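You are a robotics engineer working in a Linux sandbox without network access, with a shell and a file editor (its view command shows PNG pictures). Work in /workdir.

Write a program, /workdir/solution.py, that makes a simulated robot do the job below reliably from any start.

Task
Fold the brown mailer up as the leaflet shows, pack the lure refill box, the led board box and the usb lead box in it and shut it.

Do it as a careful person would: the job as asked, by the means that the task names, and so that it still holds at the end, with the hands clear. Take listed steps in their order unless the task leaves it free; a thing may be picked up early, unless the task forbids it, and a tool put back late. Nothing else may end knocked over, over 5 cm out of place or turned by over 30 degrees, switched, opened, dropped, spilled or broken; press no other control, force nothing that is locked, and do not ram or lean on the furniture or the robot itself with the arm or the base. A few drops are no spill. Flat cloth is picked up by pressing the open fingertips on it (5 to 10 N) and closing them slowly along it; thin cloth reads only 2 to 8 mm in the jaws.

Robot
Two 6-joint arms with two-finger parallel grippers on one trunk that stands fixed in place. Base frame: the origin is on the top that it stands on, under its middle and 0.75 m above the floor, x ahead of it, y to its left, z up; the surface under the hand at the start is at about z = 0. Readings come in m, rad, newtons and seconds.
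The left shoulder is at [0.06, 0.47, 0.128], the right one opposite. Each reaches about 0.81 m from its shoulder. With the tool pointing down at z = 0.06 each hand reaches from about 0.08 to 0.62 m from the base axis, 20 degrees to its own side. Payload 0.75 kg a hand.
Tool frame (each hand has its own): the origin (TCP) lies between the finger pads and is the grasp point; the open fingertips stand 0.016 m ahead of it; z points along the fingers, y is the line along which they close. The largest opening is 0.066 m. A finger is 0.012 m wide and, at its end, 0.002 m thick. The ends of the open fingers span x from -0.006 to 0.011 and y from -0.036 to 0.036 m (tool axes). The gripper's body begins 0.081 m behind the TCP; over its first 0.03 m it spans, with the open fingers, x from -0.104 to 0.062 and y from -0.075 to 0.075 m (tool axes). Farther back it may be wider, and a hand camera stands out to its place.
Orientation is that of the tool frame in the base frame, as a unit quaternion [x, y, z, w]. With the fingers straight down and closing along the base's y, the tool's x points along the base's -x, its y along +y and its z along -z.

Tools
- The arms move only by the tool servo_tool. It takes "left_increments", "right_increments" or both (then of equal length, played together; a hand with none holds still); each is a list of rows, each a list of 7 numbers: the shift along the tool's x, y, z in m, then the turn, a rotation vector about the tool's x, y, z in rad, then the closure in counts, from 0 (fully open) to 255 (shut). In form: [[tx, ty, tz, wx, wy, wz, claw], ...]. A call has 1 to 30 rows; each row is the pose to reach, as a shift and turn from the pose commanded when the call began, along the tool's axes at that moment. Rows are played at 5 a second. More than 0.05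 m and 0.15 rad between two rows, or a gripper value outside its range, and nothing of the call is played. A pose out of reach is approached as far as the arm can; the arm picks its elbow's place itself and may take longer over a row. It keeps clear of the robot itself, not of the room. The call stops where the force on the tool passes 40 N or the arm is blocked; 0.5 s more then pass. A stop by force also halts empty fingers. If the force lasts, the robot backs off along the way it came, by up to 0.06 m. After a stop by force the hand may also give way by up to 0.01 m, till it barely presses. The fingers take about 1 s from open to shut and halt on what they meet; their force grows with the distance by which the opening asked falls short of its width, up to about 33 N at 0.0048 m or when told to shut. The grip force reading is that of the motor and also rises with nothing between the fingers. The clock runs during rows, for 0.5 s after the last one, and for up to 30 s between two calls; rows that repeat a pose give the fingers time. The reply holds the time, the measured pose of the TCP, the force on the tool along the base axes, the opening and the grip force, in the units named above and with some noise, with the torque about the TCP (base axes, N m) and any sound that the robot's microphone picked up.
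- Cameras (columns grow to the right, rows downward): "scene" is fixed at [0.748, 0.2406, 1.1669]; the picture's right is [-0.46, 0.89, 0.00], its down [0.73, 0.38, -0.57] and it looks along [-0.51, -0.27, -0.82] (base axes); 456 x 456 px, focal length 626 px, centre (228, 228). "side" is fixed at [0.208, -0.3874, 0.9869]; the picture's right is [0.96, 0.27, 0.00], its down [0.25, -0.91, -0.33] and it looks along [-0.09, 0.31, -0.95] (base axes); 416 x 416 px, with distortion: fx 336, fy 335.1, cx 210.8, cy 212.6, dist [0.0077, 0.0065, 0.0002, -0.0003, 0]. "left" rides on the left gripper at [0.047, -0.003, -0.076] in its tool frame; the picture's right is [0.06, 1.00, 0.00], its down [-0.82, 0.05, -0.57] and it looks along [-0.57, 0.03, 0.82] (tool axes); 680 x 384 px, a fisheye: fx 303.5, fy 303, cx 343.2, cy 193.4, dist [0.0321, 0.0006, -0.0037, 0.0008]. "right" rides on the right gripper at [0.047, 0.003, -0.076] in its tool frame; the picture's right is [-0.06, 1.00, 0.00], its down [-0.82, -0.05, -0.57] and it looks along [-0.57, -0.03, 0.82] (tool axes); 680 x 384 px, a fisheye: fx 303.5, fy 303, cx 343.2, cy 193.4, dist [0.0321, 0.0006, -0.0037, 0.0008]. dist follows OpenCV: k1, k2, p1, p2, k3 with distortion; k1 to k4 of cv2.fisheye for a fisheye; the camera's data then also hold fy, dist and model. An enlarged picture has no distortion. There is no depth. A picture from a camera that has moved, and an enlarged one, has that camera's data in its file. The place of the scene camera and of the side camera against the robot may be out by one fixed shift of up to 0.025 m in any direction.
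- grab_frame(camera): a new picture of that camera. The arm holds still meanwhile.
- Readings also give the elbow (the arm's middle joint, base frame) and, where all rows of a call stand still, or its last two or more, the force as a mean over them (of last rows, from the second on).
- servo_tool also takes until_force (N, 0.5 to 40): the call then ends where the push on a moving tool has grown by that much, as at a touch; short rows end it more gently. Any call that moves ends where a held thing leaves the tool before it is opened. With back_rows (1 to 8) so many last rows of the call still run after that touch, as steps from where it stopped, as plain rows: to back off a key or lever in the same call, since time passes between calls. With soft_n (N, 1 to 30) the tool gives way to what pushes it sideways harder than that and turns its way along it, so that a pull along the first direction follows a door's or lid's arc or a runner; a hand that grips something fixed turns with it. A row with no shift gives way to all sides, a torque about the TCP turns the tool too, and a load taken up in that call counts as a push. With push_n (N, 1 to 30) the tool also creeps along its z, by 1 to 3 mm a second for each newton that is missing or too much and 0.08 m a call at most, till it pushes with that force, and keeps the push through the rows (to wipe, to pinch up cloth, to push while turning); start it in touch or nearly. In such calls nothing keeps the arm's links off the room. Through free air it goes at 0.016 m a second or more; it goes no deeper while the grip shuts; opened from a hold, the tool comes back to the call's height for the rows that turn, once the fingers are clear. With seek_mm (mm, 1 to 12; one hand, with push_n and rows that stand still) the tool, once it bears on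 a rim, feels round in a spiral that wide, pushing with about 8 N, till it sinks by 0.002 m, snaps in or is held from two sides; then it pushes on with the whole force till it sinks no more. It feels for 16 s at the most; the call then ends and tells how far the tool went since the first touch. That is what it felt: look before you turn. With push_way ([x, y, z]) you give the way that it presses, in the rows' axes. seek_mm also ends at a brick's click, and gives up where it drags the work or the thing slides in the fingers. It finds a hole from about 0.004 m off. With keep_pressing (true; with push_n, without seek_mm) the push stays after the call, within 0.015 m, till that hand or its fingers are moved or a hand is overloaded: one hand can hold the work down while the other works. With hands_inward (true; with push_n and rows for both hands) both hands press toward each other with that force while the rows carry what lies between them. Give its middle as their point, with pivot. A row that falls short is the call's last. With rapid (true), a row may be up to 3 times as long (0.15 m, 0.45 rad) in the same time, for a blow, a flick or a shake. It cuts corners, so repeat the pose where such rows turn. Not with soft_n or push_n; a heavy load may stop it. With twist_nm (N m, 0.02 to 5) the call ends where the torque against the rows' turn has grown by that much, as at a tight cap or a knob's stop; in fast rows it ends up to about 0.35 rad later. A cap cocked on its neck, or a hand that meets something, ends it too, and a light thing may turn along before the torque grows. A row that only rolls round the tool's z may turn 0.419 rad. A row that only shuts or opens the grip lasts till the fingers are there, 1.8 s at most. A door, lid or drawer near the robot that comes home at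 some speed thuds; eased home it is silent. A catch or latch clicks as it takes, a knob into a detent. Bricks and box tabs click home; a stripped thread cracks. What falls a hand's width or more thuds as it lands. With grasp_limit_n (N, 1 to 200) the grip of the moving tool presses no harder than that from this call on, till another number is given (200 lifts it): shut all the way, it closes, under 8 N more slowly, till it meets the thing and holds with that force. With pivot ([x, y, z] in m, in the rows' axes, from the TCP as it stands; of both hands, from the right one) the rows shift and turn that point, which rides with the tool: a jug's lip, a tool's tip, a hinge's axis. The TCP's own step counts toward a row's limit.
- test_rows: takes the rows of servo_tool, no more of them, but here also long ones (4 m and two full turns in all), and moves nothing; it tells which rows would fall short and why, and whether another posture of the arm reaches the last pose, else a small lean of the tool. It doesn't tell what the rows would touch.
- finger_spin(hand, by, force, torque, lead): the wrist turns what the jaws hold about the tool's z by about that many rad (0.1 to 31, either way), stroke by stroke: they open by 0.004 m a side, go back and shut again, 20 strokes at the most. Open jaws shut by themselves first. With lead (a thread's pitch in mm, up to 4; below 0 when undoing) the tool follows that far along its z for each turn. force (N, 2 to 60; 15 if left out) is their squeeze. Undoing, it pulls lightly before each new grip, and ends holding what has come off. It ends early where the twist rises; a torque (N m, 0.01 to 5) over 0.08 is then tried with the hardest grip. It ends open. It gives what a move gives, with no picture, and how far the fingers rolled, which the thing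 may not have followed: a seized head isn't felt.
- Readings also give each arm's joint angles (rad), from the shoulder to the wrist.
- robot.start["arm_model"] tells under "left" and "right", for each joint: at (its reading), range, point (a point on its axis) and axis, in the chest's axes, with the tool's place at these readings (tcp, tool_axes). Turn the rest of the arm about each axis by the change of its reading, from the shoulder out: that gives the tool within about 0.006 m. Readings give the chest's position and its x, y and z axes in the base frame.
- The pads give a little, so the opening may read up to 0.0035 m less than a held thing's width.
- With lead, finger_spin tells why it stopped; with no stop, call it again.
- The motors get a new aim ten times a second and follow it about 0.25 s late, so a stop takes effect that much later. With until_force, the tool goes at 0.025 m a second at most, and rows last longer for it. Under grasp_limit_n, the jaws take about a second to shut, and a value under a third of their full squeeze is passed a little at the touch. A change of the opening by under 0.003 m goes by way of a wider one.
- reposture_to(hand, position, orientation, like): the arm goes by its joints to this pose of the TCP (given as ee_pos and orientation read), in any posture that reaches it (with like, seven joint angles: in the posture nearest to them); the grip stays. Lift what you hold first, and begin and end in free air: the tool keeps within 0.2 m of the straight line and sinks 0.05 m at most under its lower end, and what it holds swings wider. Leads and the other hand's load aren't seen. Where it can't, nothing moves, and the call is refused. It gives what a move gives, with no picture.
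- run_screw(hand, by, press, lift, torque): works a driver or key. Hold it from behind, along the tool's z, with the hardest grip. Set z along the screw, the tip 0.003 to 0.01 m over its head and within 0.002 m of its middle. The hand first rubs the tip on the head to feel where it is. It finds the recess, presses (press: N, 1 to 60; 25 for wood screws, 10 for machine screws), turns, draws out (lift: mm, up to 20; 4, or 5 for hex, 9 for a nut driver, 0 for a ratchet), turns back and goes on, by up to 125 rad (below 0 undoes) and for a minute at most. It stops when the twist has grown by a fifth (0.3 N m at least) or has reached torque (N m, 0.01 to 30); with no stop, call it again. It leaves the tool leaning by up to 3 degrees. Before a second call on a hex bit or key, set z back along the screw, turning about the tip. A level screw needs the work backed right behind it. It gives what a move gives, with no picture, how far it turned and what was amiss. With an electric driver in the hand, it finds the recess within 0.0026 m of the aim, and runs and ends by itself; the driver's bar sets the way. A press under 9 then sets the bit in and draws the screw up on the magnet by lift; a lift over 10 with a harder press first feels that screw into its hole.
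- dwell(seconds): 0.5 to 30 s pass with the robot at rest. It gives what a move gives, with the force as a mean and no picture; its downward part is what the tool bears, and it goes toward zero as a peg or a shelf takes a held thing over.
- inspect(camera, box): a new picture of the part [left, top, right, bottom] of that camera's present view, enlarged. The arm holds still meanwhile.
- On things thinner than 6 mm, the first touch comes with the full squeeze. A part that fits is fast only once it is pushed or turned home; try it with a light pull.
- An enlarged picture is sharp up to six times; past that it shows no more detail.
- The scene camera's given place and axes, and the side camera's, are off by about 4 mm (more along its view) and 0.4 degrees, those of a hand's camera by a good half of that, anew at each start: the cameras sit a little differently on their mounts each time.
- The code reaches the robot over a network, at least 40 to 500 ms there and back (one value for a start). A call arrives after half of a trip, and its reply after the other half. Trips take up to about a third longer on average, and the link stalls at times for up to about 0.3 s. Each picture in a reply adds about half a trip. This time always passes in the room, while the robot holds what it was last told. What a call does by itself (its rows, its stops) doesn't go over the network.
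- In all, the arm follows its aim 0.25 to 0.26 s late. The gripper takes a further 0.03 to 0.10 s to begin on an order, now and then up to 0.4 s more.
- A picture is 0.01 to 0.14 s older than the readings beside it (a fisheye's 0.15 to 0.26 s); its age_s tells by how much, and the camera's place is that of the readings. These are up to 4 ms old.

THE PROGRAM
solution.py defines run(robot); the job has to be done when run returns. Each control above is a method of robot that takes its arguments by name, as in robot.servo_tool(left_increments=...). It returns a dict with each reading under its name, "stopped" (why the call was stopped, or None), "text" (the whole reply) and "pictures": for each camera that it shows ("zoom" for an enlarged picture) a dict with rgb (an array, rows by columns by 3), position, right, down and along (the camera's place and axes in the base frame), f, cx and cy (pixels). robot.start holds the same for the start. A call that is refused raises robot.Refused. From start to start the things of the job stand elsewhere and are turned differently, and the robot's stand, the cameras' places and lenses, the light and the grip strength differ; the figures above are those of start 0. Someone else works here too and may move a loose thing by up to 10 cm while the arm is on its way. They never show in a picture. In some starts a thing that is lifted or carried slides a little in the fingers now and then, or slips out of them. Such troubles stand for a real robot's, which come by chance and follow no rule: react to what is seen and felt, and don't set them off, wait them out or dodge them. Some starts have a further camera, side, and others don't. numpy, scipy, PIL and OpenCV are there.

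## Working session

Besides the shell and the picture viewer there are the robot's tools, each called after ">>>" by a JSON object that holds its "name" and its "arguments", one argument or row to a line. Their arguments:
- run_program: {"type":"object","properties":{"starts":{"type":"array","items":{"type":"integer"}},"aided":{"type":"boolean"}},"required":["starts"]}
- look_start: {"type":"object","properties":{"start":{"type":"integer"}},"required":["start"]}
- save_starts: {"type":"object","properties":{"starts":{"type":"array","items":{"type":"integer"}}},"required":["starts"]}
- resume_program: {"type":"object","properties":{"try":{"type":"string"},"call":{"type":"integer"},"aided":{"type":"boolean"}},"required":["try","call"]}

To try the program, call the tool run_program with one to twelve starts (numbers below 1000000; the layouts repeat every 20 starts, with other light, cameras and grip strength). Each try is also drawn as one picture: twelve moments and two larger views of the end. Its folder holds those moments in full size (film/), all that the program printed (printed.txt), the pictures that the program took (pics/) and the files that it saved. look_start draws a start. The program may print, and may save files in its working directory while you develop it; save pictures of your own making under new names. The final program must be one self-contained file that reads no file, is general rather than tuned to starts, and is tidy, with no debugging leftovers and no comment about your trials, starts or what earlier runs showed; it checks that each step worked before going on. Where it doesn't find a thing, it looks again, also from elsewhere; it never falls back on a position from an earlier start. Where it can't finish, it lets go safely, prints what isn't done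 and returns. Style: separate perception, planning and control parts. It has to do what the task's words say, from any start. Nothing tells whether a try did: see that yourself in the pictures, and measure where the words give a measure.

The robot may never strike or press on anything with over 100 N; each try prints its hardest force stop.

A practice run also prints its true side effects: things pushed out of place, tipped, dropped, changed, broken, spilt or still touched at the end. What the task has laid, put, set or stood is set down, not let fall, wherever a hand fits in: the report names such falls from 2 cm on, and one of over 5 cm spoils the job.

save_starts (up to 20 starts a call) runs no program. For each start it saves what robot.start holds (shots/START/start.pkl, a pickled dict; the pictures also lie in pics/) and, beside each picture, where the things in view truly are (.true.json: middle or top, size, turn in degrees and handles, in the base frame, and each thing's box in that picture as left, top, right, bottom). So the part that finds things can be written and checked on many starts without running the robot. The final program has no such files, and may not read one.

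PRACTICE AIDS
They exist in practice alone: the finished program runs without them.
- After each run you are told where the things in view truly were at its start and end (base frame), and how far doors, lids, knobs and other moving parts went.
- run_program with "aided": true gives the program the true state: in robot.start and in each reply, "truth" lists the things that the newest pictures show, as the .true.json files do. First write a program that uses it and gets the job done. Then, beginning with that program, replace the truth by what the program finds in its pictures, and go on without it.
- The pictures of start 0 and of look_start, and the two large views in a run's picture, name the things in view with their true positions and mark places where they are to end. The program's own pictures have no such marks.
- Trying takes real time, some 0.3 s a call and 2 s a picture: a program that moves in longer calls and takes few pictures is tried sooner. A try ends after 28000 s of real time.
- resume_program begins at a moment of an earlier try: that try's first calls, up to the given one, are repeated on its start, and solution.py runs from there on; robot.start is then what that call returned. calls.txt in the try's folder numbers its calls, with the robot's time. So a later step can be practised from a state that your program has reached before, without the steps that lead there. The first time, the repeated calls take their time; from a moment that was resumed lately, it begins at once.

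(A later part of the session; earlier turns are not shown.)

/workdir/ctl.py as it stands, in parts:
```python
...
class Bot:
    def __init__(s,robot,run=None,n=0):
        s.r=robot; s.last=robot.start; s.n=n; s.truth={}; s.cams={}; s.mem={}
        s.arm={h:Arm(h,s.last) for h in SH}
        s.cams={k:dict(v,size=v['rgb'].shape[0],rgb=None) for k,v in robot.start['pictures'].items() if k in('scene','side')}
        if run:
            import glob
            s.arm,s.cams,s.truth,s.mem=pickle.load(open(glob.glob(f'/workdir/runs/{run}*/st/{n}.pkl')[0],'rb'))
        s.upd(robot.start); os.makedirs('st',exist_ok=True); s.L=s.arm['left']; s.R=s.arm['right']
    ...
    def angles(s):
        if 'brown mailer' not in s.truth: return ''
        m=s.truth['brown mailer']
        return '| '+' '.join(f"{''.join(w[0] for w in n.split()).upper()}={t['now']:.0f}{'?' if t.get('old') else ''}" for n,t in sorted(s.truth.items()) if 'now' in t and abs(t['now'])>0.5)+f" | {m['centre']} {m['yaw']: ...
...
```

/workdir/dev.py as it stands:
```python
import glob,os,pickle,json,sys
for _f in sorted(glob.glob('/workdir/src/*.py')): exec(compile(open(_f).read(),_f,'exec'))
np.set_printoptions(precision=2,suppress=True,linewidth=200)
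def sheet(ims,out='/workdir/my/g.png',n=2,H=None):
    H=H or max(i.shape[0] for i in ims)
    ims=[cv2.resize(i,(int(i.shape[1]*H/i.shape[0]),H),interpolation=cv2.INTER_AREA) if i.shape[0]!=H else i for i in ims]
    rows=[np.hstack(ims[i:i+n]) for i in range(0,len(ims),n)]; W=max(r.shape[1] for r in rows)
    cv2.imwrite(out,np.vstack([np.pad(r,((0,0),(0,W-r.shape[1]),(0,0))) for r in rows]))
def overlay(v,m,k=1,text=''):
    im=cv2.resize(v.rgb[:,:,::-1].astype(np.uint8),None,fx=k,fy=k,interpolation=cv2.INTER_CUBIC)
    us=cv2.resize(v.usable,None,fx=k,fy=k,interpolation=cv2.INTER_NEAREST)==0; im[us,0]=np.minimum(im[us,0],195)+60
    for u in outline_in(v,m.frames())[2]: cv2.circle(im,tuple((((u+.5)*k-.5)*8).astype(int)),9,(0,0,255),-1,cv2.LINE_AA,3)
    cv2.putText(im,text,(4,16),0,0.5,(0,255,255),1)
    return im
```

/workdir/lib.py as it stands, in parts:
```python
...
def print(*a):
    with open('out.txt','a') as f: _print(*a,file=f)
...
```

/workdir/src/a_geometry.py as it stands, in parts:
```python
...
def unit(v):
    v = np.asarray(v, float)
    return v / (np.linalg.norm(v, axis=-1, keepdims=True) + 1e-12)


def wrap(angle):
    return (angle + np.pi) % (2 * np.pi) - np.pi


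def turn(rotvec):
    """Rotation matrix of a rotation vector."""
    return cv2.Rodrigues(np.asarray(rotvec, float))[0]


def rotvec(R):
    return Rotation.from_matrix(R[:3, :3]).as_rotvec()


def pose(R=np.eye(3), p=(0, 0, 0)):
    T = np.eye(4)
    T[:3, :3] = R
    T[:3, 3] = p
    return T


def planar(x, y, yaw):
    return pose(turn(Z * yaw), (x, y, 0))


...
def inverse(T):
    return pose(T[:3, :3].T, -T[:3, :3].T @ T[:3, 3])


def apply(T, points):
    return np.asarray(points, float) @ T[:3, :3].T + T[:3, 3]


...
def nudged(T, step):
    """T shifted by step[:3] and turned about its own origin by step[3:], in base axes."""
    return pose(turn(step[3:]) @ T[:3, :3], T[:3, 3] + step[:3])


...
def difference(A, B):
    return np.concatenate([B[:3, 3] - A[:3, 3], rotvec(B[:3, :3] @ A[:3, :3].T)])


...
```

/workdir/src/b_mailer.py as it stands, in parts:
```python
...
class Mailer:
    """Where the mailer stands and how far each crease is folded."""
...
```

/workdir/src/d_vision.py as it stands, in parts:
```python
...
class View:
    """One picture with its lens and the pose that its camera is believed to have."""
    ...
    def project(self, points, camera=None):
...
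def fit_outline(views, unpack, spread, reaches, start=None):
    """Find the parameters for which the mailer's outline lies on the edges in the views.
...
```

```bash
cd /workdir; cat > t1.py <<'E'
from dev import *
d=sorted(glob.glob('runs/016*'))[0]
out=[];ims=[]
for f in sorted(glob.glob(d+'/[lr]*.pkl'),key=os.path.getmtime):
    p,r,tr=pickle.load(open(f,'rb')); h='left' if 'left' in f else 'right'
    v=View(p); m=Mailer(planar(206,-16,rad(-109.35))); C=v.pose.copy()
    dark=cv2.morphologyEx((v.rgb.mean(2)<55).astype(np.uint8),cv2.MORPH_OPEN,np.ones((5,5)))
    v.usable=1-cv2.dilate(dark,np.ones((5,5)))
    best=None
    for rr in ([30,20,12,8,5,3,3,2],[45,30,30,20,20,12,8,5,3,3,2]):
        x,cov,met,sh=fit_outline([v],lambda x:(m,[nudged(C,x)]),vec(10,10,10,.08,.08,.08),rr)
        if best is None or met>best[2]: best=(x,cov,met,sh)
    x,cov,met,sh=best; v.pose=nudged(C,x)
    tcp=1000*np.array(r[h+'_ee_pos']); T=v.pose@inverse(C); R=Rotation.from_quat(r[h+'_orientation']).as_matrix()
    q=np.array(r[h+'_joint angles'])[[0,1,3,4,5,6]]
    print(os.path.basename(f)[:-4].ljust(9),met,round(sh,2),'rot',np.degrees(x[3:]).round(1),'tcp',(apply(T,tcp)-tcp).round(1),'q',q.round(1))
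    out.append(dict(h=h,f=f,C=C,x=x,cov=cov,sh=sh,met=met,T=pose(R,tcp),q=q))
pickle.dump(out,open('my/cal016.pkl','wb'))
E
python3 t1.py
```

```text
left0     211 0.97 rot [-2.6  3.5  4.4] tcp [-2.4 -6.6  2. ] q [1.1 0.1 1.9 0.1 1.1 0.3]
left1     154 0.99 rot [-2.3  4.   3.1] tcp [-5.9 -1.1 -2.7] q [ 1.4  0.6  1.2 -0.2  1.5  0. ]
left2     116 0.87 rot [-2.   3.7  4.2] tcp [ 3.6 -6.6  7.6] q [1.  0.3 1.7 0.7 1.2 0.7]
left3     175 0.97 rot [-2.6  3.8  3.4] tcp [-7.3 -3.1 -2.4] q [ 1.2  0.4  1.4 -0.2  1.4 -0.7]
left4     100 0.88 rot [-2.6  3.5  2.9] tcp [-8.5  1.6 -5.4] q [ 1.3  0.8  0.8 -0.3  1.7 -1.3]
left5     77 0.97 rot [-2.8  3.1  3.8] tcp [-5.3 -0.4 -5.3] q [ 1.2  0.7  1.2 -0.3  1.6  0.5]
left6     88 0.96 rot [-1.8  3.5  3.9] tcp [-4. -1.  3.] q [1.2 0.4 1.5 0.2 1.1 2.5]
left6b0   86 0.97 rot [-1.8  3.5  3.9] tcp [-3.8 -1.1  2.6] q [1.2 0.4 1.5 0.2 1.1 2.5]
left6b1   88 0.95 rot [-1.8  3.6  3.9] tcp [-3.6 -1.2  3. ] q [1.2 0.4 1.5 0.2 1.1 2.5]
left7     134 0.93 rot [-2.9  3.8  3.8] tcp [ 0.9 -4.8  5.7] q [1.  0.5 1.4 0.4 1.1 0.3]
left8     82 0.71 rot [-2.5  3.2  4.3] tcp [-8.1 -0.8 -5.5] q [ 1.3  0.4  1.6 -0.4  1.3 -0.9]
left9     146 0.95 rot [-2.8  4.   3.1] tcp [-4.7 -2.  -2.3] q [ 1.2  0.5  1.2 -0.2  1.4  0.1]
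left10    118 0.95 rot [-3.1  3.6  3.3] tcp [-5.4 -1.1 -5.2] q [ 1.2  0.7  1.1 -0.3  1.4 -0.3]
left11    111 0.87 rot [-2.6  3.1  4.3] tcp [-1.7 -3.9  0.8] q [1.1 0.4 1.5 0.1 1.3 1.2]
left12    107 0.95 rot [-2.3  3.7  4.5] tcp [-6.   0.3 -1.6] q [ 1.3  0.3  1.8 -0.2  0.9 -1.8]
left13    95 0.76 rot [-2.3  3.9  5. ] tcp [ 4.1  5.9 -3.3] q [ 1.2  0.2  2.3 -1.9  0.3 -0.3]
left13b0  94 0.85 rot [-2.3  3.9  5. ] tcp [ 4.3  6.1 -3.5] q [ 1.2  0.2  2.3 -1.9  0.3 -0.4]
left13b1  94 0.83 rot [-2.3  3.9  5. ] tcp [ 4.3  6.2 -3.7] q [ 1.2  0.2  2.3 -1.9  0.3 -0.3]
left14    188 0.98 rot [-2.2  3.8  4.3] tcp [-6.5 -5.3  1.7] q [ 1.2  0.1  1.9  0.   1.1 -0.7]
left15    154 0.93 rot [-2.9  3.4  3.2] tcp [-7.2  1.2 -4.2] q [ 1.2  0.5  1.3 -0.3  1.3 -2.4]
left16    121 0.95 rot [-2.9  2.9  3.7] tcp [-5.7 -2.3  0.5] q [ 0.9  0.6  1.2  0.1  1.4 -2.6]
left17    151 0.97 rot [-2.1  3.8  3.4] tcp [-4.3 -0.2 -1. ] q [ 1.4  0.6  1.2 -0.1  1.5  1.5]
left18    86 0.88 rot [-1.8  3.7  4.2] tcp [-7.3 -4.   0.6] q [ 1.3  0.6  1.3  0.   1.3 -0.3]
left19    59 0.73 rot [-3.   4.   2.9] tcp [-5.2  4.5 -6.3] q [ 1.3  0.8  0.9 -0.5  1.3 -2.3]
left20    165 0.9 rot [-3.1  3.   4.1] tcp [-4.5 -5.8  0.3] q [ 0.9  0.4  1.6  0.   1.2 -0.8]
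left20b0  155 0.94 rot [-3.1  3.   4.1] tcp [-4.4 -5.9  0.6] q [ 0.9  0.4  1.6  0.   1.2 -0.8]
left20b1  157 0.94 rot [-3.1  3.   4.1] tcp [-4.4 -6.2  0.5] q [ 0.9  0.4  1.6  0.   1.2 -0.8]
left21    169 0.97 rot [-2.   3.9  2.9] tcp [-3.9  0.6  0.8] q [1.3 0.6 0.9 0.1 1.6 2. ]
left22    78 0.52 rot [ 2.5 -2.7  5.5] tcp [ -0.3 -14.8  -1.8] q [0.9 0.1 2.1 0.6 0.8 0.2]
left23    113 0.88 rot [-3.3  3.7  3.7] tcp [ 1.9 -0.5  4.4] q [0.9 0.6 1.2 0.4 1.1 1.9]
left24    168 0.98 rot [-2.6  4.   4.1] tcp [-5.4 -4.3  0.3] q [ 1.2  0.2  1.7 -0.1  1.  -0.6]
left25    148 0.96 rot [-2.4  3.8  3.1] tcp [-3.6  1.  -2.3] q [ 1.3  0.7  1.  -0.2  1.5  1.7]
left26    153 0.96 rot [-3.   3.8  4.7] tcp [8.4 2.9 2.9] q [0.9 0.2 2.  1.3 0.3 2.7]
left27    129 0.96 rot [-2.4  3.7  2.9] tcp [-7.2  0.7  0.9] q [ 1.2  0.8  0.9  0.   1.5 -2.5]
left27b0  127 0.95 rot [-2.4  3.7  3. ] tcp [-7.   0.6  1.2] q [ 1.2  0.8  0.9  0.   1.5 -2.5]
left27b1  128 0.94 rot [-2.4  3.7  2.9] tcp [-6.8  0.9  1.1] q [ 1.2  0.8  0.9  0.   1.5 -2.5]
right0    117 0.94 rot [-4.7 -3.4  6.2] tcp [ 2.4 -6.  -7.4] q [ 0.9  0.5  1.3  0.4  1.9 -0.9]
right1    111 0.92 rot [-4.8 -5.7  6.7] tcp [ 9.1 -4.7 -5.9] q [ 1.2  0.3  1.6 -0.   1.3 -1.1]
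right2    22 0.15 rot [ 4.3 -3.5 -0.5] tcp [-7.9  4.2 10.3] q [ 1.3  0.3  1.6 -0.1  1.2  2.6]
right3    153 0.93 rot [-6.  -5.3  5.1] tcp [ 6.  -5.2 -6.2] q [ 1.1  0.6  1.1  0.   1.5 -1.7]
right4    69 0.82 rot [-6.7 -5.4  6.1] tcp [7.5 8.9 8.2] q [ 1.2  0.3  1.8 -0.7  1.1 -1. ]
right5    101 0.87 rot [-4.  -5.8  8. ] tcp [  5.4  -5.9 -16.3] q [1.1 0.2 1.9 0.5 1.  2. ]
right6    53 0.88 rot [-4.1 -4.6  7.1] tcp [ 7.8 -4.8 -9.7] q [1.2 0.5 1.4 0.3 1.5 0.1]
right6b0  48 0.87 rot [-4.1 -4.4  7.1] tcp [ 7.9 -4.8 -9.9] q [1.2 0.5 1.4 0.3 1.5 0.1]
right6b1  49 0.83 rot [-4.1 -4.6  7.1] tcp [ 7.6 -4.9 -9.7] q [1.2 0.5 1.4 0.3 1.5 0.1]
right7    128 1.0 rot [-5.  -7.   6.3] tcp [10.5  4.3 -0.9] q [ 1.3  0.4  1.5 -0.3  1.1  2. ]
right8    123 0.94 rot [-5.2 -5.2  6. ] tcp [ 8.9 -5.9 -2.6] q [ 1.2  0.5  1.3 -0.   1.5 -1.6]
right9    100 0.9 rot [-6.  -5.5  7.9] tcp [  2.9   1.2 -11.2] q [1.  0.1 2.  0.2 0.7 1.9]
right10   97 0.91 rot [-5.2 -5.6  5.8] tcp [  5.4  -7.5 -11.3] q [ 1.1  0.8  1.   0.2  1.4 -2.2]
right11   183 0.93 rot [-5.1 -4.7  8. ] tcp [ 8.2 -5.2 -8.3] q [ 1.  -0.3  2.3  0.2  1.1 -0.1]
right12   168 0.96 rot [-4.3 -6.5  6.5] tcp [14.4  1.1 -5.8] q [ 1.3  0.2  1.6 -0.   1.3  1.7]
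right13   47 0.28 rot [ 4.2 -7.5  1.2] tcp [15.2 -6.8 -6.8] q [ 1.3  0.8  0.8 -0.1  1.6  2.9]
right13b0 45 0.28 rot [ 3.2 -9.3  2.3] tcp [  7.9  -6.7 -12.3] q [ 1.3  0.8  0.8 -0.1  1.6  2.9]
right13b1 47 0.3 rot [  3.2 -10.    2.6] tcp [  5.5  -8.2 -13.9] q [ 1.3  0.8  0.8 -0.1  1.6  2.9]
right14   122 0.93 rot [-6.3 -4.5  5.9] tcp [7.6 1.5 1.7] q [ 1.1  0.4  1.4 -0.3  1.4 -0.4]
right15   56 0.85 rot [-2.8 -3.9  9.1] tcp [-15.8  -0.2 -18. ] q [1.  0.1 2.2 1.3 0.4 2.4]
right16   93 0.81 rot [-4.4 -6.1  7.4] tcp [-10.6  -0.8 -23.6] q [0.9 0.6 1.3 1.  1.1 1.5]
right17   150 0.88 rot [-4.7 -4.5  6.1] tcp [ 6.  -3.7 -8.9] q [ 1.1  0.5  1.3  0.2  1.7 -0.1]
right18   140 0.93 rot [-5.9 -5.6  6.5] tcp [  1.8  -3.6 -16.5] q [0.9 0.5 1.3 0.4 1.1 2.3]
right19   157 0.96 rot [-4.6 -5.5  7.7] tcp [ 9.3 -0.3 -5.8] q [ 1.2  0.3  1.8 -0.   1.1  0.4]
right20   135 0.99 rot [-4.9 -5.2  7.8] tcp [11.8  4.3 -0.5] q [ 1.3  0.2  1.9 -0.3  1.1  0.7]
right20b0 135 0.98 rot [-4.9 -5.2  7.8] tcp [11.7  4.3 -0.6] q [ 1.3  0.2  2.  -0.3  1.1  0.7]
right20b1 135 0.99 rot [-4.9 -5.2  7.8] tcp [11.9  4.3 -0.5] q [ 1.3  0.2  2.  -0.3  1.1  0.7]
right21   188 0.98 rot [-3.9 -6.2  6.3] tcp [ 12.   -1.7 -11.6] q [1.3 0.5 1.3 0.2 1.4 1.5]
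right22   121 0.9 rot [-6.  -3.7  5. ] tcp [ 2.7 -4.9 -3. ] q [ 0.9  0.7  1.   0.   1.8 -1.3]
right23   88 0.81 rot [-4.  -4.8  7.3] tcp [11.3 -3.9 -7.5] q [1.1 0.3 1.7 0.2 1.4 1.1]
right24   157 0.99 rot [-4.1 -5.7  5.7] tcp [ 8.7 -1.1 -9.3] q [1.3 0.6 1.1 0.2 1.6 0.5]
right25   102 0.94 rot [-5.  -3.7  9.4] tcp [-11.1   1.1 -16. ] q [0.7 0.2 2.1 1.  0.7 1.7]
right26   107 0.97 rot [-5.6 -4.8  6.4] tcp [11.  -4.8 -8.3] q [1.  0.5 1.3 0.1 1.4 2.3]
right27   136 0.8 rot [-6.1 -4.4  3.4] tcp [ 3.   1.5 11.7] q [ 1.2  0.8  0.9 -0.6  1.9 -1.8]
right27b0 132 0.82 rot [-6.1 -4.3  3.5] tcp [ 2.6  1.4 11.3] q [ 1.1  0.8  0.9 -0.6  1.9 -1.8]
right27b1 134 0.84 rot [-6.  -4.3  3.5] tcp [ 3.   1.2 11.8] q [ 1.1  0.8  0.9 -0.6  1.9 -1.8]
```

```bash
cd /workdir; cat > t2.py <<'E'
from dev import *
from scipy.optimize import least_squares
O=[o for o in pickle.load(open('my/cal016.pkl','rb')) if o['sh']>0.7]
SHO={'left':vec(60,470,128),'right':vec(60,-470,128)}
def fk(h,q,dl=np.zeros(3)):
    A=turn(Z*q[0]); e=SHO[h]+(305.9+dl[0])*(A@turn(Y*(q[1]+.1974)))[:,2]
    F=A@turn(Y*(q[1]+q[2])); w=e+(300+dl[1])*F[:,2]; G=F@turn(Z*q[3]); R=G@turn(Y*q[4])@turn(Z*q[5]); p=w+(199.7+dl[2])*R[:,2]
    ax=np.array([Z,A[:,1],A[:,1],F[:,2],G[:,1],R[:,2]]); o=np.array([SHO[h],SHO[h],e,w,w,w])
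    return pose(R,p),ax,o
def torques(h,q):
    T,ax,o=fk(h,q); ms=[(0.8,(o[1]+o[2])/2,1),(0.75,(o[2]+o[3])/2,2),(1.0,apply(T,(-10,0,-125)),5)]
    return np.array([sum(m*9.81e-3*np.cross(c-o[j],-Z)@ax[j] for m,c,k in ms if k>=j) for j in range(6)])
for o in O:
    o['qq']=o['q']*([1]*6 if o['h']=='right' else [-1,1,1,-1,1,-1]); o['tq']=torques(o['h'],o['qq']); o['L']=np.linalg.cholesky(np.linalg.inv(o['cov']+np.diag([.3,.3,.3,.001,.001,.001])**2)).T
sp=np.concatenate([[.1]*6,[.05]*6,[4,4,4,.008,.008,.008],[5,5,5,.01,.01,.01],[2,2,2],[.02]*6])
groups=dict(off=slice(0,6),comp=slice(6,12),cam=slice(12,18),base=slice(18,24),len=slice(24,27),gain=slice(27,33))
def pred(o,x):
    h=o['h']; T0=fk(h,o['qq'])[0]; T1=fk(h,o['qq']+x[:6]+x[6:12]*o['tq']+x[27:33]*o['qq'],x[24:27])[0]
    B=pose(turn(x[21:24]),SHO[h]+x[18:21])@pose(p=-SHO[h])
    T=B@T1@inverse(T0)@o['T']
    return T,T@nudged(inverse(o['T'])@o['C'],x[12:18])
for use in (['off','cam'],['off','cam','comp'],['off','cam','comp','base'],['off','cam','comp','len'],['off','cam','comp','gain']):
    mask=np.zeros(33)
    for g in use: mask[groups[g]]=1
    def res(z,full=False):
        W=planar(206+z[66],-16+z[67],rad(-109.35)+z[68]*.005)@inverse(planar(206,-16,rad(-109.35))); r=[];raw=[]
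        for o in O:
            x=z[:33] if o['h']=='left' else z[33:66]
            d=difference(pred(o,x*sp*mask)[1],W@nudged(o['C'],o['x'])); r.append(o['L']@d); raw.append(d)
        return np.array(raw) if full else np.concatenate(r+[z])
    s=least_squares(res,np.zeros(69),loss='soft_l1',f_scale=2)
    raw=res(s.x,True); print(use,'cost',round(s.cost),'med abs',np.median(abs(raw[:,:3]),0),np.degrees(np.median(abs(raw[:,3:]),0)),'mailer',s.x[66:])
    for z in (s.x[:33],s.x[33:66]):
        x=z*sp*mask; print('   ',{g:(np.degrees(x[groups[g]]) if g in('off','comp','gain') else x[groups[g]]*([1,1,1,57,57,57] if g!='len' else 1)).round(2).tolist() for g in use})
print([o['tq'] for o in O[:3]])
E
python3 t2.py
```

```text
['off', 'cam'] cost 259 med abs [0.42 0.55 0.41] [0.07 0.09 0.07] mailer [-1.38 -7.16 -0.13]
    {'off': [0.56, 0.32, -0.9, -4.3, -0.42, -1.98], 'cam': [-2.56, -0.49, 2.08, 0.19, 0.01, -0.08]}
    {'off': [1.67, 0.68, 0.12, -7.47, 1.69, -2.53], 'cam': [-1.14, 2.9, 1.18, -0.19, -0.01, -0.19]}
['off', 'cam', 'comp'] cost 231 med abs [0.42 0.47 0.27] [0.05 0.07 0.06] mailer [-0.56 -6.93 -0.11]
    {'off': [0.66, 0.57, -1.37, -4.32, -0.42, -1.91], 'cam': [-2.52, -0.51, 1.85, 0.16, -0.0, -0.07], 'comp': [-0.0, -0.03, 0.11, -0.17, 0.11, 0.48]}
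    {'off': [1.6, 1.24, -0.52, -7.49, 1.62, -2.6], 'cam': [-1.03, 2.67, 0.61, -0.18, -0.01, -0.18], 'comp': [0.0, -0.05, 0.14, -0.15, -0.41, -1.04]}
['off', 'cam', 'comp', 'base'] cost 108 med abs [0.38 0.36 0.21] [0.07 0.04 0.05] mailer [-0.09 -0.44 -0.01]
    {'off': [0.79, 0.56, -1.12, -4.15, -0.4, -1.88], 'cam': [-2.51, -0.48, 1.82, 0.15, 0.01, -0.02], 'comp': [0.0, -0.01, 0.09, -0.02, -0.11, 0.59], 'base': [-0.57, 5.25, -0.67, -0.34, 0.09, 0.01]}
    {'off': [1.71, 0.33, 0.18, -7.01, 1.64, -2.74], 'cam': [-1.18, 2.73, 0.98, -0.19, -0.03, -0.09], 'comp': [0.0, -0.01, 0.07, -0.02, -0.42, 0.23], 'base': [2.95, 7.73, -0.89, -0.35, -0.45, 0.02]}
['off', 'cam', 'comp', 'len'] cost 229 med abs [0.41 0.44 0.29] [0.07 0.07 0.06] mailer [-0.56 -6.56 -0.03]
    {'off': [0.68, 0.38, -1.24, -4.32, -0.41, -1.92], 'cam': [-2.48, -0.49, 1.34, 0.17, -0.0, -0.06], 'comp': [0.0, -0.01, 0.09, -0.18, 0.18, 0.59], 'len': [-0.55, 0.27, 0.32]}
    {'off': [1.61, 1.04, -0.44, -7.5, 1.64, -2.6], 'cam': [-1.07, 2.66, 0.45, -0.18, -0.01, -0.18], 'comp': [-0.0, -0.04, 0.14, -0.19, -0.38, -0.99], 'len': [-0.1, 0.76, 0.17]}
['off', 'cam', 'comp', 'gain'] cost 176 med abs [0.33 0.4  0.27] [0.05 0.07 0.07] mailer [-0.31 -7.45 -0.3 ]
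    {'off': [0.23, 0.48, -1.67, -4.34, -0.5, -1.83], 'cam': [-2.38, -0.47, 1.16, 0.16, -0.02, -0.08], 'comp': [-0.0, 0.03, 0.13, -0.09, -0.02, 0.23], 'gain': [-0.37, -0.39, 0.03, 0.05, 0.06, -0.02]}
    {'off': [1.87, -0.07, 1.42, -7.49, 0.81, -2.62], 'cam': [-1.1, 2.7, 0.75, -0.15, -0.06, -0.15], 'comp': [-0.0, 0.19, -0.34, 0.3, 1.14, -1.32], 'gain': [-0.28, -1.26, -0.05, 0.22, 0.68, -0.01]}
[array([ 0.  ,  5.74,  3.85,  0.03,  0.15, -0.01]), array([ 0.  ,  8.53,  4.02, -0.12,  0.02,  0.02]), array([ 0.  ,  7.03,  3.85,  0.34,  0.  , -0.04])]
```

```bash
cd /workdir
cat > t3.py <<'E'
from dev import *
ims=[]
k=3.2
for s in [0,1,4,5,6,7,10,13,15,2,3,8,9,11,12,14,16,17,18,19]:
    st=pickle.load(open(f'shots/{s}/start.pkl','rb')); v=View(st['pictures']['side'])
    xs=np.arange(750,-300,-k); ys=np.arange(600,-600,-k)
    P=np.stack([*np.meshgrid(xs,ys,indexing='ij'),np.zeros((len(xs),len(ys)))],-1)
    im=cv2.remap(v.rgb[:,:,::-1],v.project(P).astype(np.float32),None,cv2.INTER_LINEAR).astype(np.uint8)
    px=lambda x,y:(int((600-y)/k),int((750-x)/k))
    for sy in(470,-470): cv2.circle(im,px(60,sy),int(590/k),(0,0,255),1)
    cv2.putText(im,str(s),(4,22),0,0.8,(0,255,255),2); ims.append(im)
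sheet(ims,n=5)
E
python3 t3.py
```

```text
(no output)
```

View /workdir/my/g.png

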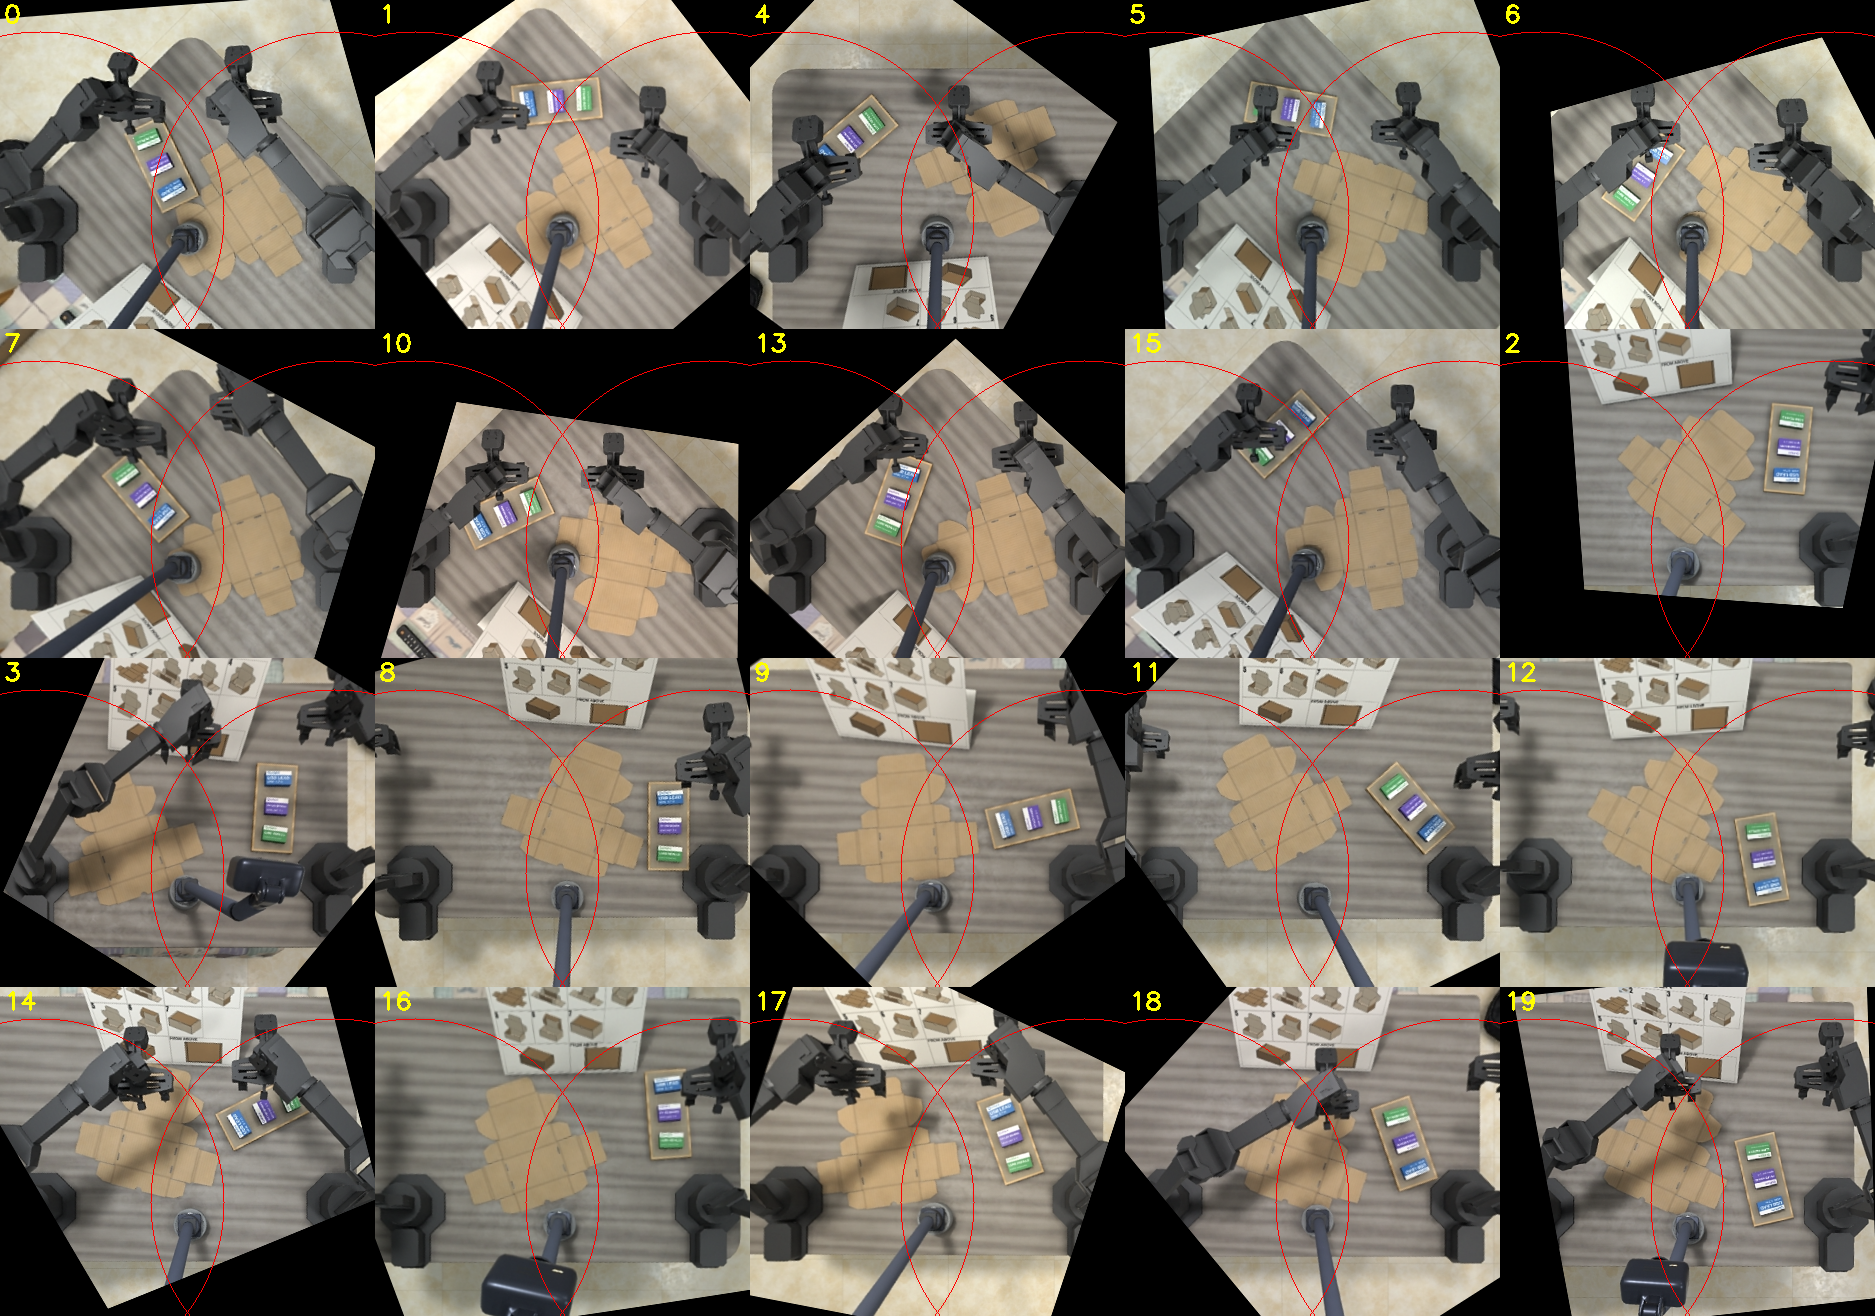

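```bash
cd /workdir; cat > src/c_robot.py <<'E'


# ======================================================================================
# The robot: kinematics and shape
# ======================================================================================

SHOULDERS = {"left": vec(60, 470, 128), "right": vec(60, -470, 128)}
OTHER = {"left": "right", "right": "left"}
UPPER_ARM, FOREARM, HAND, CROOK = 305.9, 300.0, 199.7, 0.1974
JOINT_LOW = vec(-2.2, -1.3, 0.38, -2.75, 0.22, -2.85)
JOINT_HIGH = vec(2.2, 1.17, 2.85, 2.75, 2.1, 2.85)
OPEN, TIP = 66.0, 16.0
CAMERA_AT, CAMERA_LOOKS = vec(47, 0, -76), vec(-0.57, 0, 0.82)


def spin(axis, angles):
    """A stack of rotations about the y (1) or z (2) axis."""
    i, j = (axis + 1) % 3, (axis + 2) % 3
    R = np.zeros(np.shape(angles) + (3, 3))
    R[..., axis, axis] = 1
    R[..., i, i] = R[..., j, j] = np.cos(angles)
    R[..., j, i] = np.sin(angles)
    R[..., i, j] = -R[..., j, i]
    return R


def stack_poses(R, p):
    T = np.zeros(np.broadcast_shapes(R.shape[:-2], p.shape[:-1]) + (4, 4))
    T[..., :3, :3], T[..., :3, 3], T[..., 3, 3] = R, p, 1
    return T


def links(q):
    """Tool pose, elbow, wrist and joint axes in the shoulder's frame, for any stack of joint angles."""
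    q = np.moveaxis(np.asarray(q), -1, 0)
    waist = spin(2, q[0])
    elbow = UPPER_ARM * (waist @ spin(1, q[1] + CROOK))[..., 2]
    fore = waist @ spin(1, q[1] + q[2])
    wrist = elbow + FOREARM * fore[..., 2]
    rolled = fore @ spin(2, q[3])
    R = rolled @ spin(1, q[4]) @ spin(2, q[5])
    hinges = [waist[..., 2], waist[..., 1], waist[..., 1], fore[..., 2], rolled[..., 1], R[..., 2]]
    return stack_poses(R, wrist + HAND * R[..., 2]), elbow, wrist, hinges


def solve_joints(T):
    """Joint angles for tool poses in the shoulder's frame; too far a pose gives a straight elbow."""
    w = T[..., :3, 3] - HAND * T[..., :3, 2]
    out = np.hypot(w[..., 0], w[..., 1])
    bend = np.arccos(np.clip((out ** 2 + w[..., 2] ** 2 - UPPER_ARM ** 2 - FOREARM ** 2)
                             / (2 * UPPER_ARM * FOREARM), -1, 1))
    lean = np.arctan2(out, w[..., 2]) - np.arctan2(FOREARM * np.sin(bend), UPPER_ARM + FOREARM * np.cos(bend))
    waist = np.arctan2(w[..., 1], w[..., 0])
    Q = np.swapaxes(spin(2, waist) @ spin(1, lean + bend), -1, -2) @ T[..., :3, :3]
    return np.stack([waist, lean - CROOK, bend + CROOK, np.arctan2(Q[..., 1, 2], Q[..., 0, 2]),
                     np.arccos(np.clip(Q[..., 2, 2], -1, 1)), np.arctan2(Q[..., 2, 1], -Q[..., 2, 0])], -1)


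def joint_room(q):
    """How far the joint that is nearest to the end of its working range is from it."""
    return np.minimum(q - JOINT_LOW, JOINT_HIGH - q).min(-1)


class Chain:
    """One arm as it truly is: errors of the joints' zeros, of its base and of its camera's mount."""

    SPREAD = vec(.02, .015, .015, .08, .04, .05, 5, 5, 3, .007, .007, .002, 2.5, 2.5, 2.5, .005, .005, .005)

    def __init__(self, side, errors=np.zeros(18)):
        self.side, self.errors = side, errors
        self.zeros = errors[:6]
        self.nominal = pose(p=SHOULDERS[side])
        self.base = nudged(self.nominal, errors[6:12])

    def tool(self, q):
        return self.base @ links(q)[0]

    def joints(self, T):
        return solve_joints(inverse(self.base) @ T)

    def camera(self, read_q, read_pose):
        """The true pose of the hand's camera, from the joints and camera pose as they were read."""
        mount = inverse(self.nominal @ links(read_q)[0]) @ read_pose
        return self.tool(read_q + self.zeros) @ nudged(mount, self.errors[12:])

    def spheres(self, q):
        """Centres of the balls that cover upper arm and forearm; their radii are ARM_RADII."""
        _, elbow, wrist, _ = links(q)
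        shares = np.linspace(0.2, 1, 7)[:, None]
        elbow, wrist = elbow[..., None, :], wrist[..., None, :]
        return apply(self.base, np.concatenate([shares * elbow, elbow + shares * (wrist - elbow)], -2))


ARM_RADII = vec(55, 50, 45, 45, 55, 65, 65, 50, 45, 45, 45, 45, 45, 45)


class Frustum:
    """A convex piece of the hand between two rectangles (x from, x to, y from, y to, depth behind the tips)."""

    def __init__(self, near, far):
        ends = [[(x, y, TIP - s) for x, y in ((x0, y0), (x1, y0), (x1, y1), (x0, y1))] for x0, x1, y0, y1, s in (near, far)]
        a, b = np.array(ends, float)
        self.corners = np.vstack([a, b])
        flanks = np.cross(b - a, np.roll(a, -1, 0) - a)
        self.normals = np.vstack([unit(flanks), Z, -Z])
        self.offsets = np.sum(self.normals * np.vstack([a, a[0], b[0]]), 1)
        rims = np.vstack([a, (a + np.roll(a, -1, 0)) / 2]), np.vstack([b, (b + np.roll(b, -1, 0)) / 2])
        self.skin = np.vstack([rims[0] + share * (rims[1] - rims[0]) for share in (0, 0.5, 1)])


FINGERS = [Frustum(*[(x0, x1, *sorted((0, s * y)), depth) for x0, x1, y, depth in ends])
           for s in (-1, 1) for ends in (((-5, 8, 2.5, 0), (-28, 30, 25, 60)), ((-28, 30, 25, 60), (-26, 26, 36, 97)))]
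FINGER_SIDES = vec(-1, -1, 1, 1)
PALM = [Frustum((-24, 24, -75, 75, 95), (-28, 28, -60, 60, 140)),
        Frustum((-30, 30, -38, 38, 140), (-30, 30, -38, 38, 215)),
        Frustum((28, 64, -18, 18, 78), (20, 64, -18, 18, 125)),
        Frustum((-106, -55, -25, 25, 100), (-106, -28, -25, 25, 160))]
PIECES = FINGERS + PALM
PIECE_SLIDES = np.concatenate([FINGER_SIDES / 2, np.zeros(len(PALM))])[:, None] * Y
PIECE_NORMALS = np.array([piece.normals for piece in PIECES])
PIECE_OFFSETS = np.array([piece.offsets for piece in PIECES])
PIECE_SKINS = np.array([piece.skin for piece in PIECES])


def hand_skin(T, opening):
    """Points on the hand's surface, by piece, for any stack of tool poses."""
    local = PIECE_SKINS + np.asarray(opening)[..., None, None, None] * PIECE_SLIDES[:, None]
    return local @ np.swapaxes(T[..., None, :3, :3], -1, -2) + T[..., None, None, :3, 3]


def hand_gaps(T, opening, points):
    """For each piece of the hand, about how far the nearest of the points is from it (negative inside)."""
    local = ((points - T[:3, 3]) @ T[:3, :3]).astype(np.float32)
    offsets = PIECE_OFFSETS + opening * np.sum(PIECE_NORMALS * PIECE_SLIDES[:, None], -1)
    heights = PIECE_NORMALS.astype(np.float32) @ local.T - offsets[..., None].astype(np.float32)
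    return heights.max(1).min(1)
E
cat > src/f_control.py <<'E'


# ======================================================================================
# Control
# ======================================================================================

class Trouble(Exception):
    """A step did not go as it should."""


Row = namedtuple("Row", "q opening force")


class Servo:
    """One soft arm: turns wanted joint angles into commands that allow for sag, friction and a push."""

    FRICTION = vec(4, 14, 8.5, 4, 4.5, 4.5) * 1e-3
    STIFFNESS = vec(100, 265, 227, 30, 37, 20) * 1e3
    SAG = vec(0, 42, 28, 40, 30, 0) * 1e-6

    def __init__(self, side, reading):
        self.side, self.chain = side, Chain(side)
        self.read(reading)
        self.command = pose(np.diag([-1.0, 1, -1]), self.read_pose[:3, 3])
        self.bias, self.slack, self.friction = np.zeros(6), np.zeros(6), self.FRICTION.copy()
        self.grip, self.push, self.aim = OPEN, np.zeros(3), self.read_q

    def read(self, reading):
        side = self.side
        self.read_pose = pose(Rotation.from_quat(reading[side + "_orientation"]).as_matrix(),
                              1000 * np.array(reading[side + "_ee_pos"]))
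        self.read_q = self.joints_for(self.read_pose)
        self.opening = 1000 * reading[side + "_opening"]
        self.force = np.array(reading.get(side + "_mean force", reading[side + "_force"]))

    def joints_for(self, read_pose):
        return solve_joints(inverse(self.chain.nominal) @ read_pose)

    @property
    def q(self):
        return self.read_q + self.chain.zeros

    @property
    def tool(self):
        return self.chain.tool(self.q)

    @property
    def wanted(self):
        """The true joint angles that the last row asked for."""
        return self.aim + self.chain.zeros

    def droop(self, q, force=np.zeros(3)):
        """How far the command must lead the joints to carry the hand and to push with this force."""
        T, elbow, wrist, hinges = links(q)
        origins = np.array([0 * elbow, 0 * elbow, elbow, wrist, wrist, wrist])
        weight = np.cross(hinges, apply(T, -120 * Z) - origins)[:, 2]
        return self.SAG * weight + self.bias + np.cross(hinges, apply(T, TIP * Z) - origins) @ force / self.STIFFNESS

    def commands(self, rows):
        poses, before = [], self.read_q
        for row in rows:
            q = row.q - self.chain.zeros
            self.slack = np.clip(self.slack + (q - before) / 0.0015, -1, 1)
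            poses.append(self.chain.nominal @ links(q + self.droop(q, row.force) + self.friction * self.slack)[0])
            before = q
        return poses

    def lead(self):
        return wrap(self.joints_for(self.command) - self.read_q) - self.droop(self.read_q)

    def learn(self, q_before):
        """After a move through free air, bring sag and friction nearer to what the joints did."""
        miss = (self.lead() - self.friction * self.slack) * (np.abs(self.slack) > 0.99)
        miss = np.clip(miss, -0.01, 0.01) * (np.abs(self.read_q - q_before) > 0.002)
        self.bias += 0.35 * miss
        self.friction = np.clip(self.friction + 0.2 * miss * self.slack, 0.5 * self.FRICTION, 1.6 * self.FRICTION)
        self.take_up_slack()

    def take_up_slack(self):
        self.slack = np.clip(self.lead() / self.friction, -1, 1)


class Driver:
    """Plays paths on the robot and keeps its latest readings."""

    def __init__(self, robot):
        self.robot = robot
        self.arms = {side: Servo(side, robot.start) for side in SHOULDERS}
        self.heard = ""

    def note(self, reply):
        for arm in self.arms.values():
            arm.read(reply)
        return reply

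    def play(self, side, rows, free=False, **options):
        """Play the rows; tells whether the arm got through all of them."""
        arm = self.arms[side]
        for part in np.array_split(np.arange(len(rows)), -(-len(rows) // 30)):
            chunk, q_before = [rows[i] for i in part], arm.read_q
            poses = arm.commands(chunk)
            steps = [inverse(arm.command) @ T for T in poses]
            increments = [[*(T[:3, 3] / 1000).tolist(), *rotvec(T).tolist(),
                           float(np.clip(255 * (1 - row.opening / OPEN), 0, 255))] for T, row in zip(steps, chunk)]
            reply = self.note(self.robot.servo_tool(**{side + "_increments": increments}, **options))
            self.heard += reply["text"]
            arm.command, arm.aim = poses[-1], chunk[-1].q - arm.chain.zeros
            arm.grip, arm.push = chunk[-1].opening, chunk[-1].force
            if reply["stopped"] or "out of reach" in reply["text"]:
                for halted in self.arms.values() if reply["stopped"] else [arm]:
                    halted.command, halted.aim, halted.push = halted.read_pose, halted.read_q, np.zeros(3)
                    halted.take_up_slack()
                return False
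            if free:
                arm.learn(q_before)
        return True

    def swing(self, side, waypoints, opening=None):
        """Move through free air, straight in joint space from waypoint to waypoint."""
        arm = self.arms[side]
        opening = arm.grip if opening is None else opening
        path = joint_path([arm.wanted, *waypoints], 30, 0.12)
        return self.play(side, [Row(q, opening, np.zeros(3)) for q in path[1:]], free=True)

    def follow(self, side, keys, stride=12.0, hold=0, **options):
        """Move the tool in straight lines through the keys."""
        arm = self.arms[side]
        keys = dense([Key(arm.chain.tool(arm.wanted), arm.grip, arm.push), *keys], stride, 0.1)[1:]
        rows = [Row(arm.chain.joints(key.tool), key.opening, key.force) for key in keys]
        return self.play(side, rows + rows[-1:] * hold, **options)
E
cat > src/e_planning.py <<'E'


# ======================================================================================
# Planning
# ======================================================================================

Key = namedtuple("Key", "tool opening force", defaults=(np.zeros(3),))


def dense(keys, stride, swivel):
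    """The keys with more put between them, so that no step shifts or turns the tool by more than given."""
    out = [keys[0]]
    for a, b in zip(keys, keys[1:]):
        step = difference(a.tool, b.tool)
        count = int(np.ceil(max(np.linalg.norm(step[:3]) / stride, np.linalg.norm(step[3:]) / swivel,
                                np.linalg.norm(b.force - a.force) / 5, abs(b.opening - a.opening) / 14, 1e-3)))
        for share in np.arange(1, count + 1) / count:
            out.append(Key(nudged(a.tool, share * step), a.opening + share * (b.opening - a.opening),
                           a.force + share * (b.force - a.force)))
    return out


def joint_path(waypoints, stride, swivel):
    """Joint angles along straight lines in joint space, spaced by the tool's shift and turn."""
    out = [waypoints[0]]
    for a, b in zip(waypoints, waypoints[1:]):
        shares = np.linspace(0, 1, 41)
        T = links(a + shares[:, None] * (b - a))[0]
        shift = np.linalg.norm(np.diff(T[:, :3, 3], axis=0), axis=1)
        angle = np.arccos(np.clip((np.sum(T[1:, :3, :3] * T[:-1, :3, :3], (1, 2)) - 1) / 2, -1, 1))
        length = np.cumsum([0, *np.maximum(np.maximum(shift / stride, angle / swivel), np.abs(b - a).max() / 40 / 0.15)])
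        count = max(1, int(np.ceil(length[-1])))
        out += [a + share * (b - a) for share in np.interp(np.arange(1, count + 1) / count * length[-1], length, shares)]
    return np.array(out)
E
cat > t1.py <<'E'
from dev import *
def draw_hand(im,v,T,op,k=1,col=(0,255,0)):
    for sk in hand_skin(T,op):
        u=v.project(sk); cv2.polylines(im,[cv2.convexHull((((u+.5)*k-.5)*8).astype(np.int32))],True,col,1,cv2.LINE_AA,3)
if __name__=='__main__':
  ims=[]
  for s in (1,7,14):
    st=pickle.load(open(f'shots/{s}/start.pkl','rb'))
    for c in ('scene','side'):
        v=View(st['pictures'][c]); k=1.4; im=cv2.resize(v.rgb[:,:,::-1].astype(np.uint8),None,fx=k,fy=k)
        for h in SHOULDERS:
            a=Servo(h,st); draw_hand(im,v,a.tool,a.opening,k)
            for p,r in zip(a.chain.spheres(a.q),ARM_RADII): cv2.circle(im,tuple((v.project(p)*k).astype(int)),int(k*r*v.focal[0]/np.linalg.norm(p-v.pose[:3,3])),(0,200,255),1)
        for z in (0,60,200,400,600,800): cv2.circle(im,tuple((v.project(vec(0,0,z))*k).astype(int)),int(k*20*v.focal[0]/np.linalg.norm(vec(0,0,z)-v.pose[:3,3])),(0,0,255),1)
        ims.append(im)
  sheet(ims,n=3,H=560)
E
python3 t1.py
```

```text
(no output)
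```

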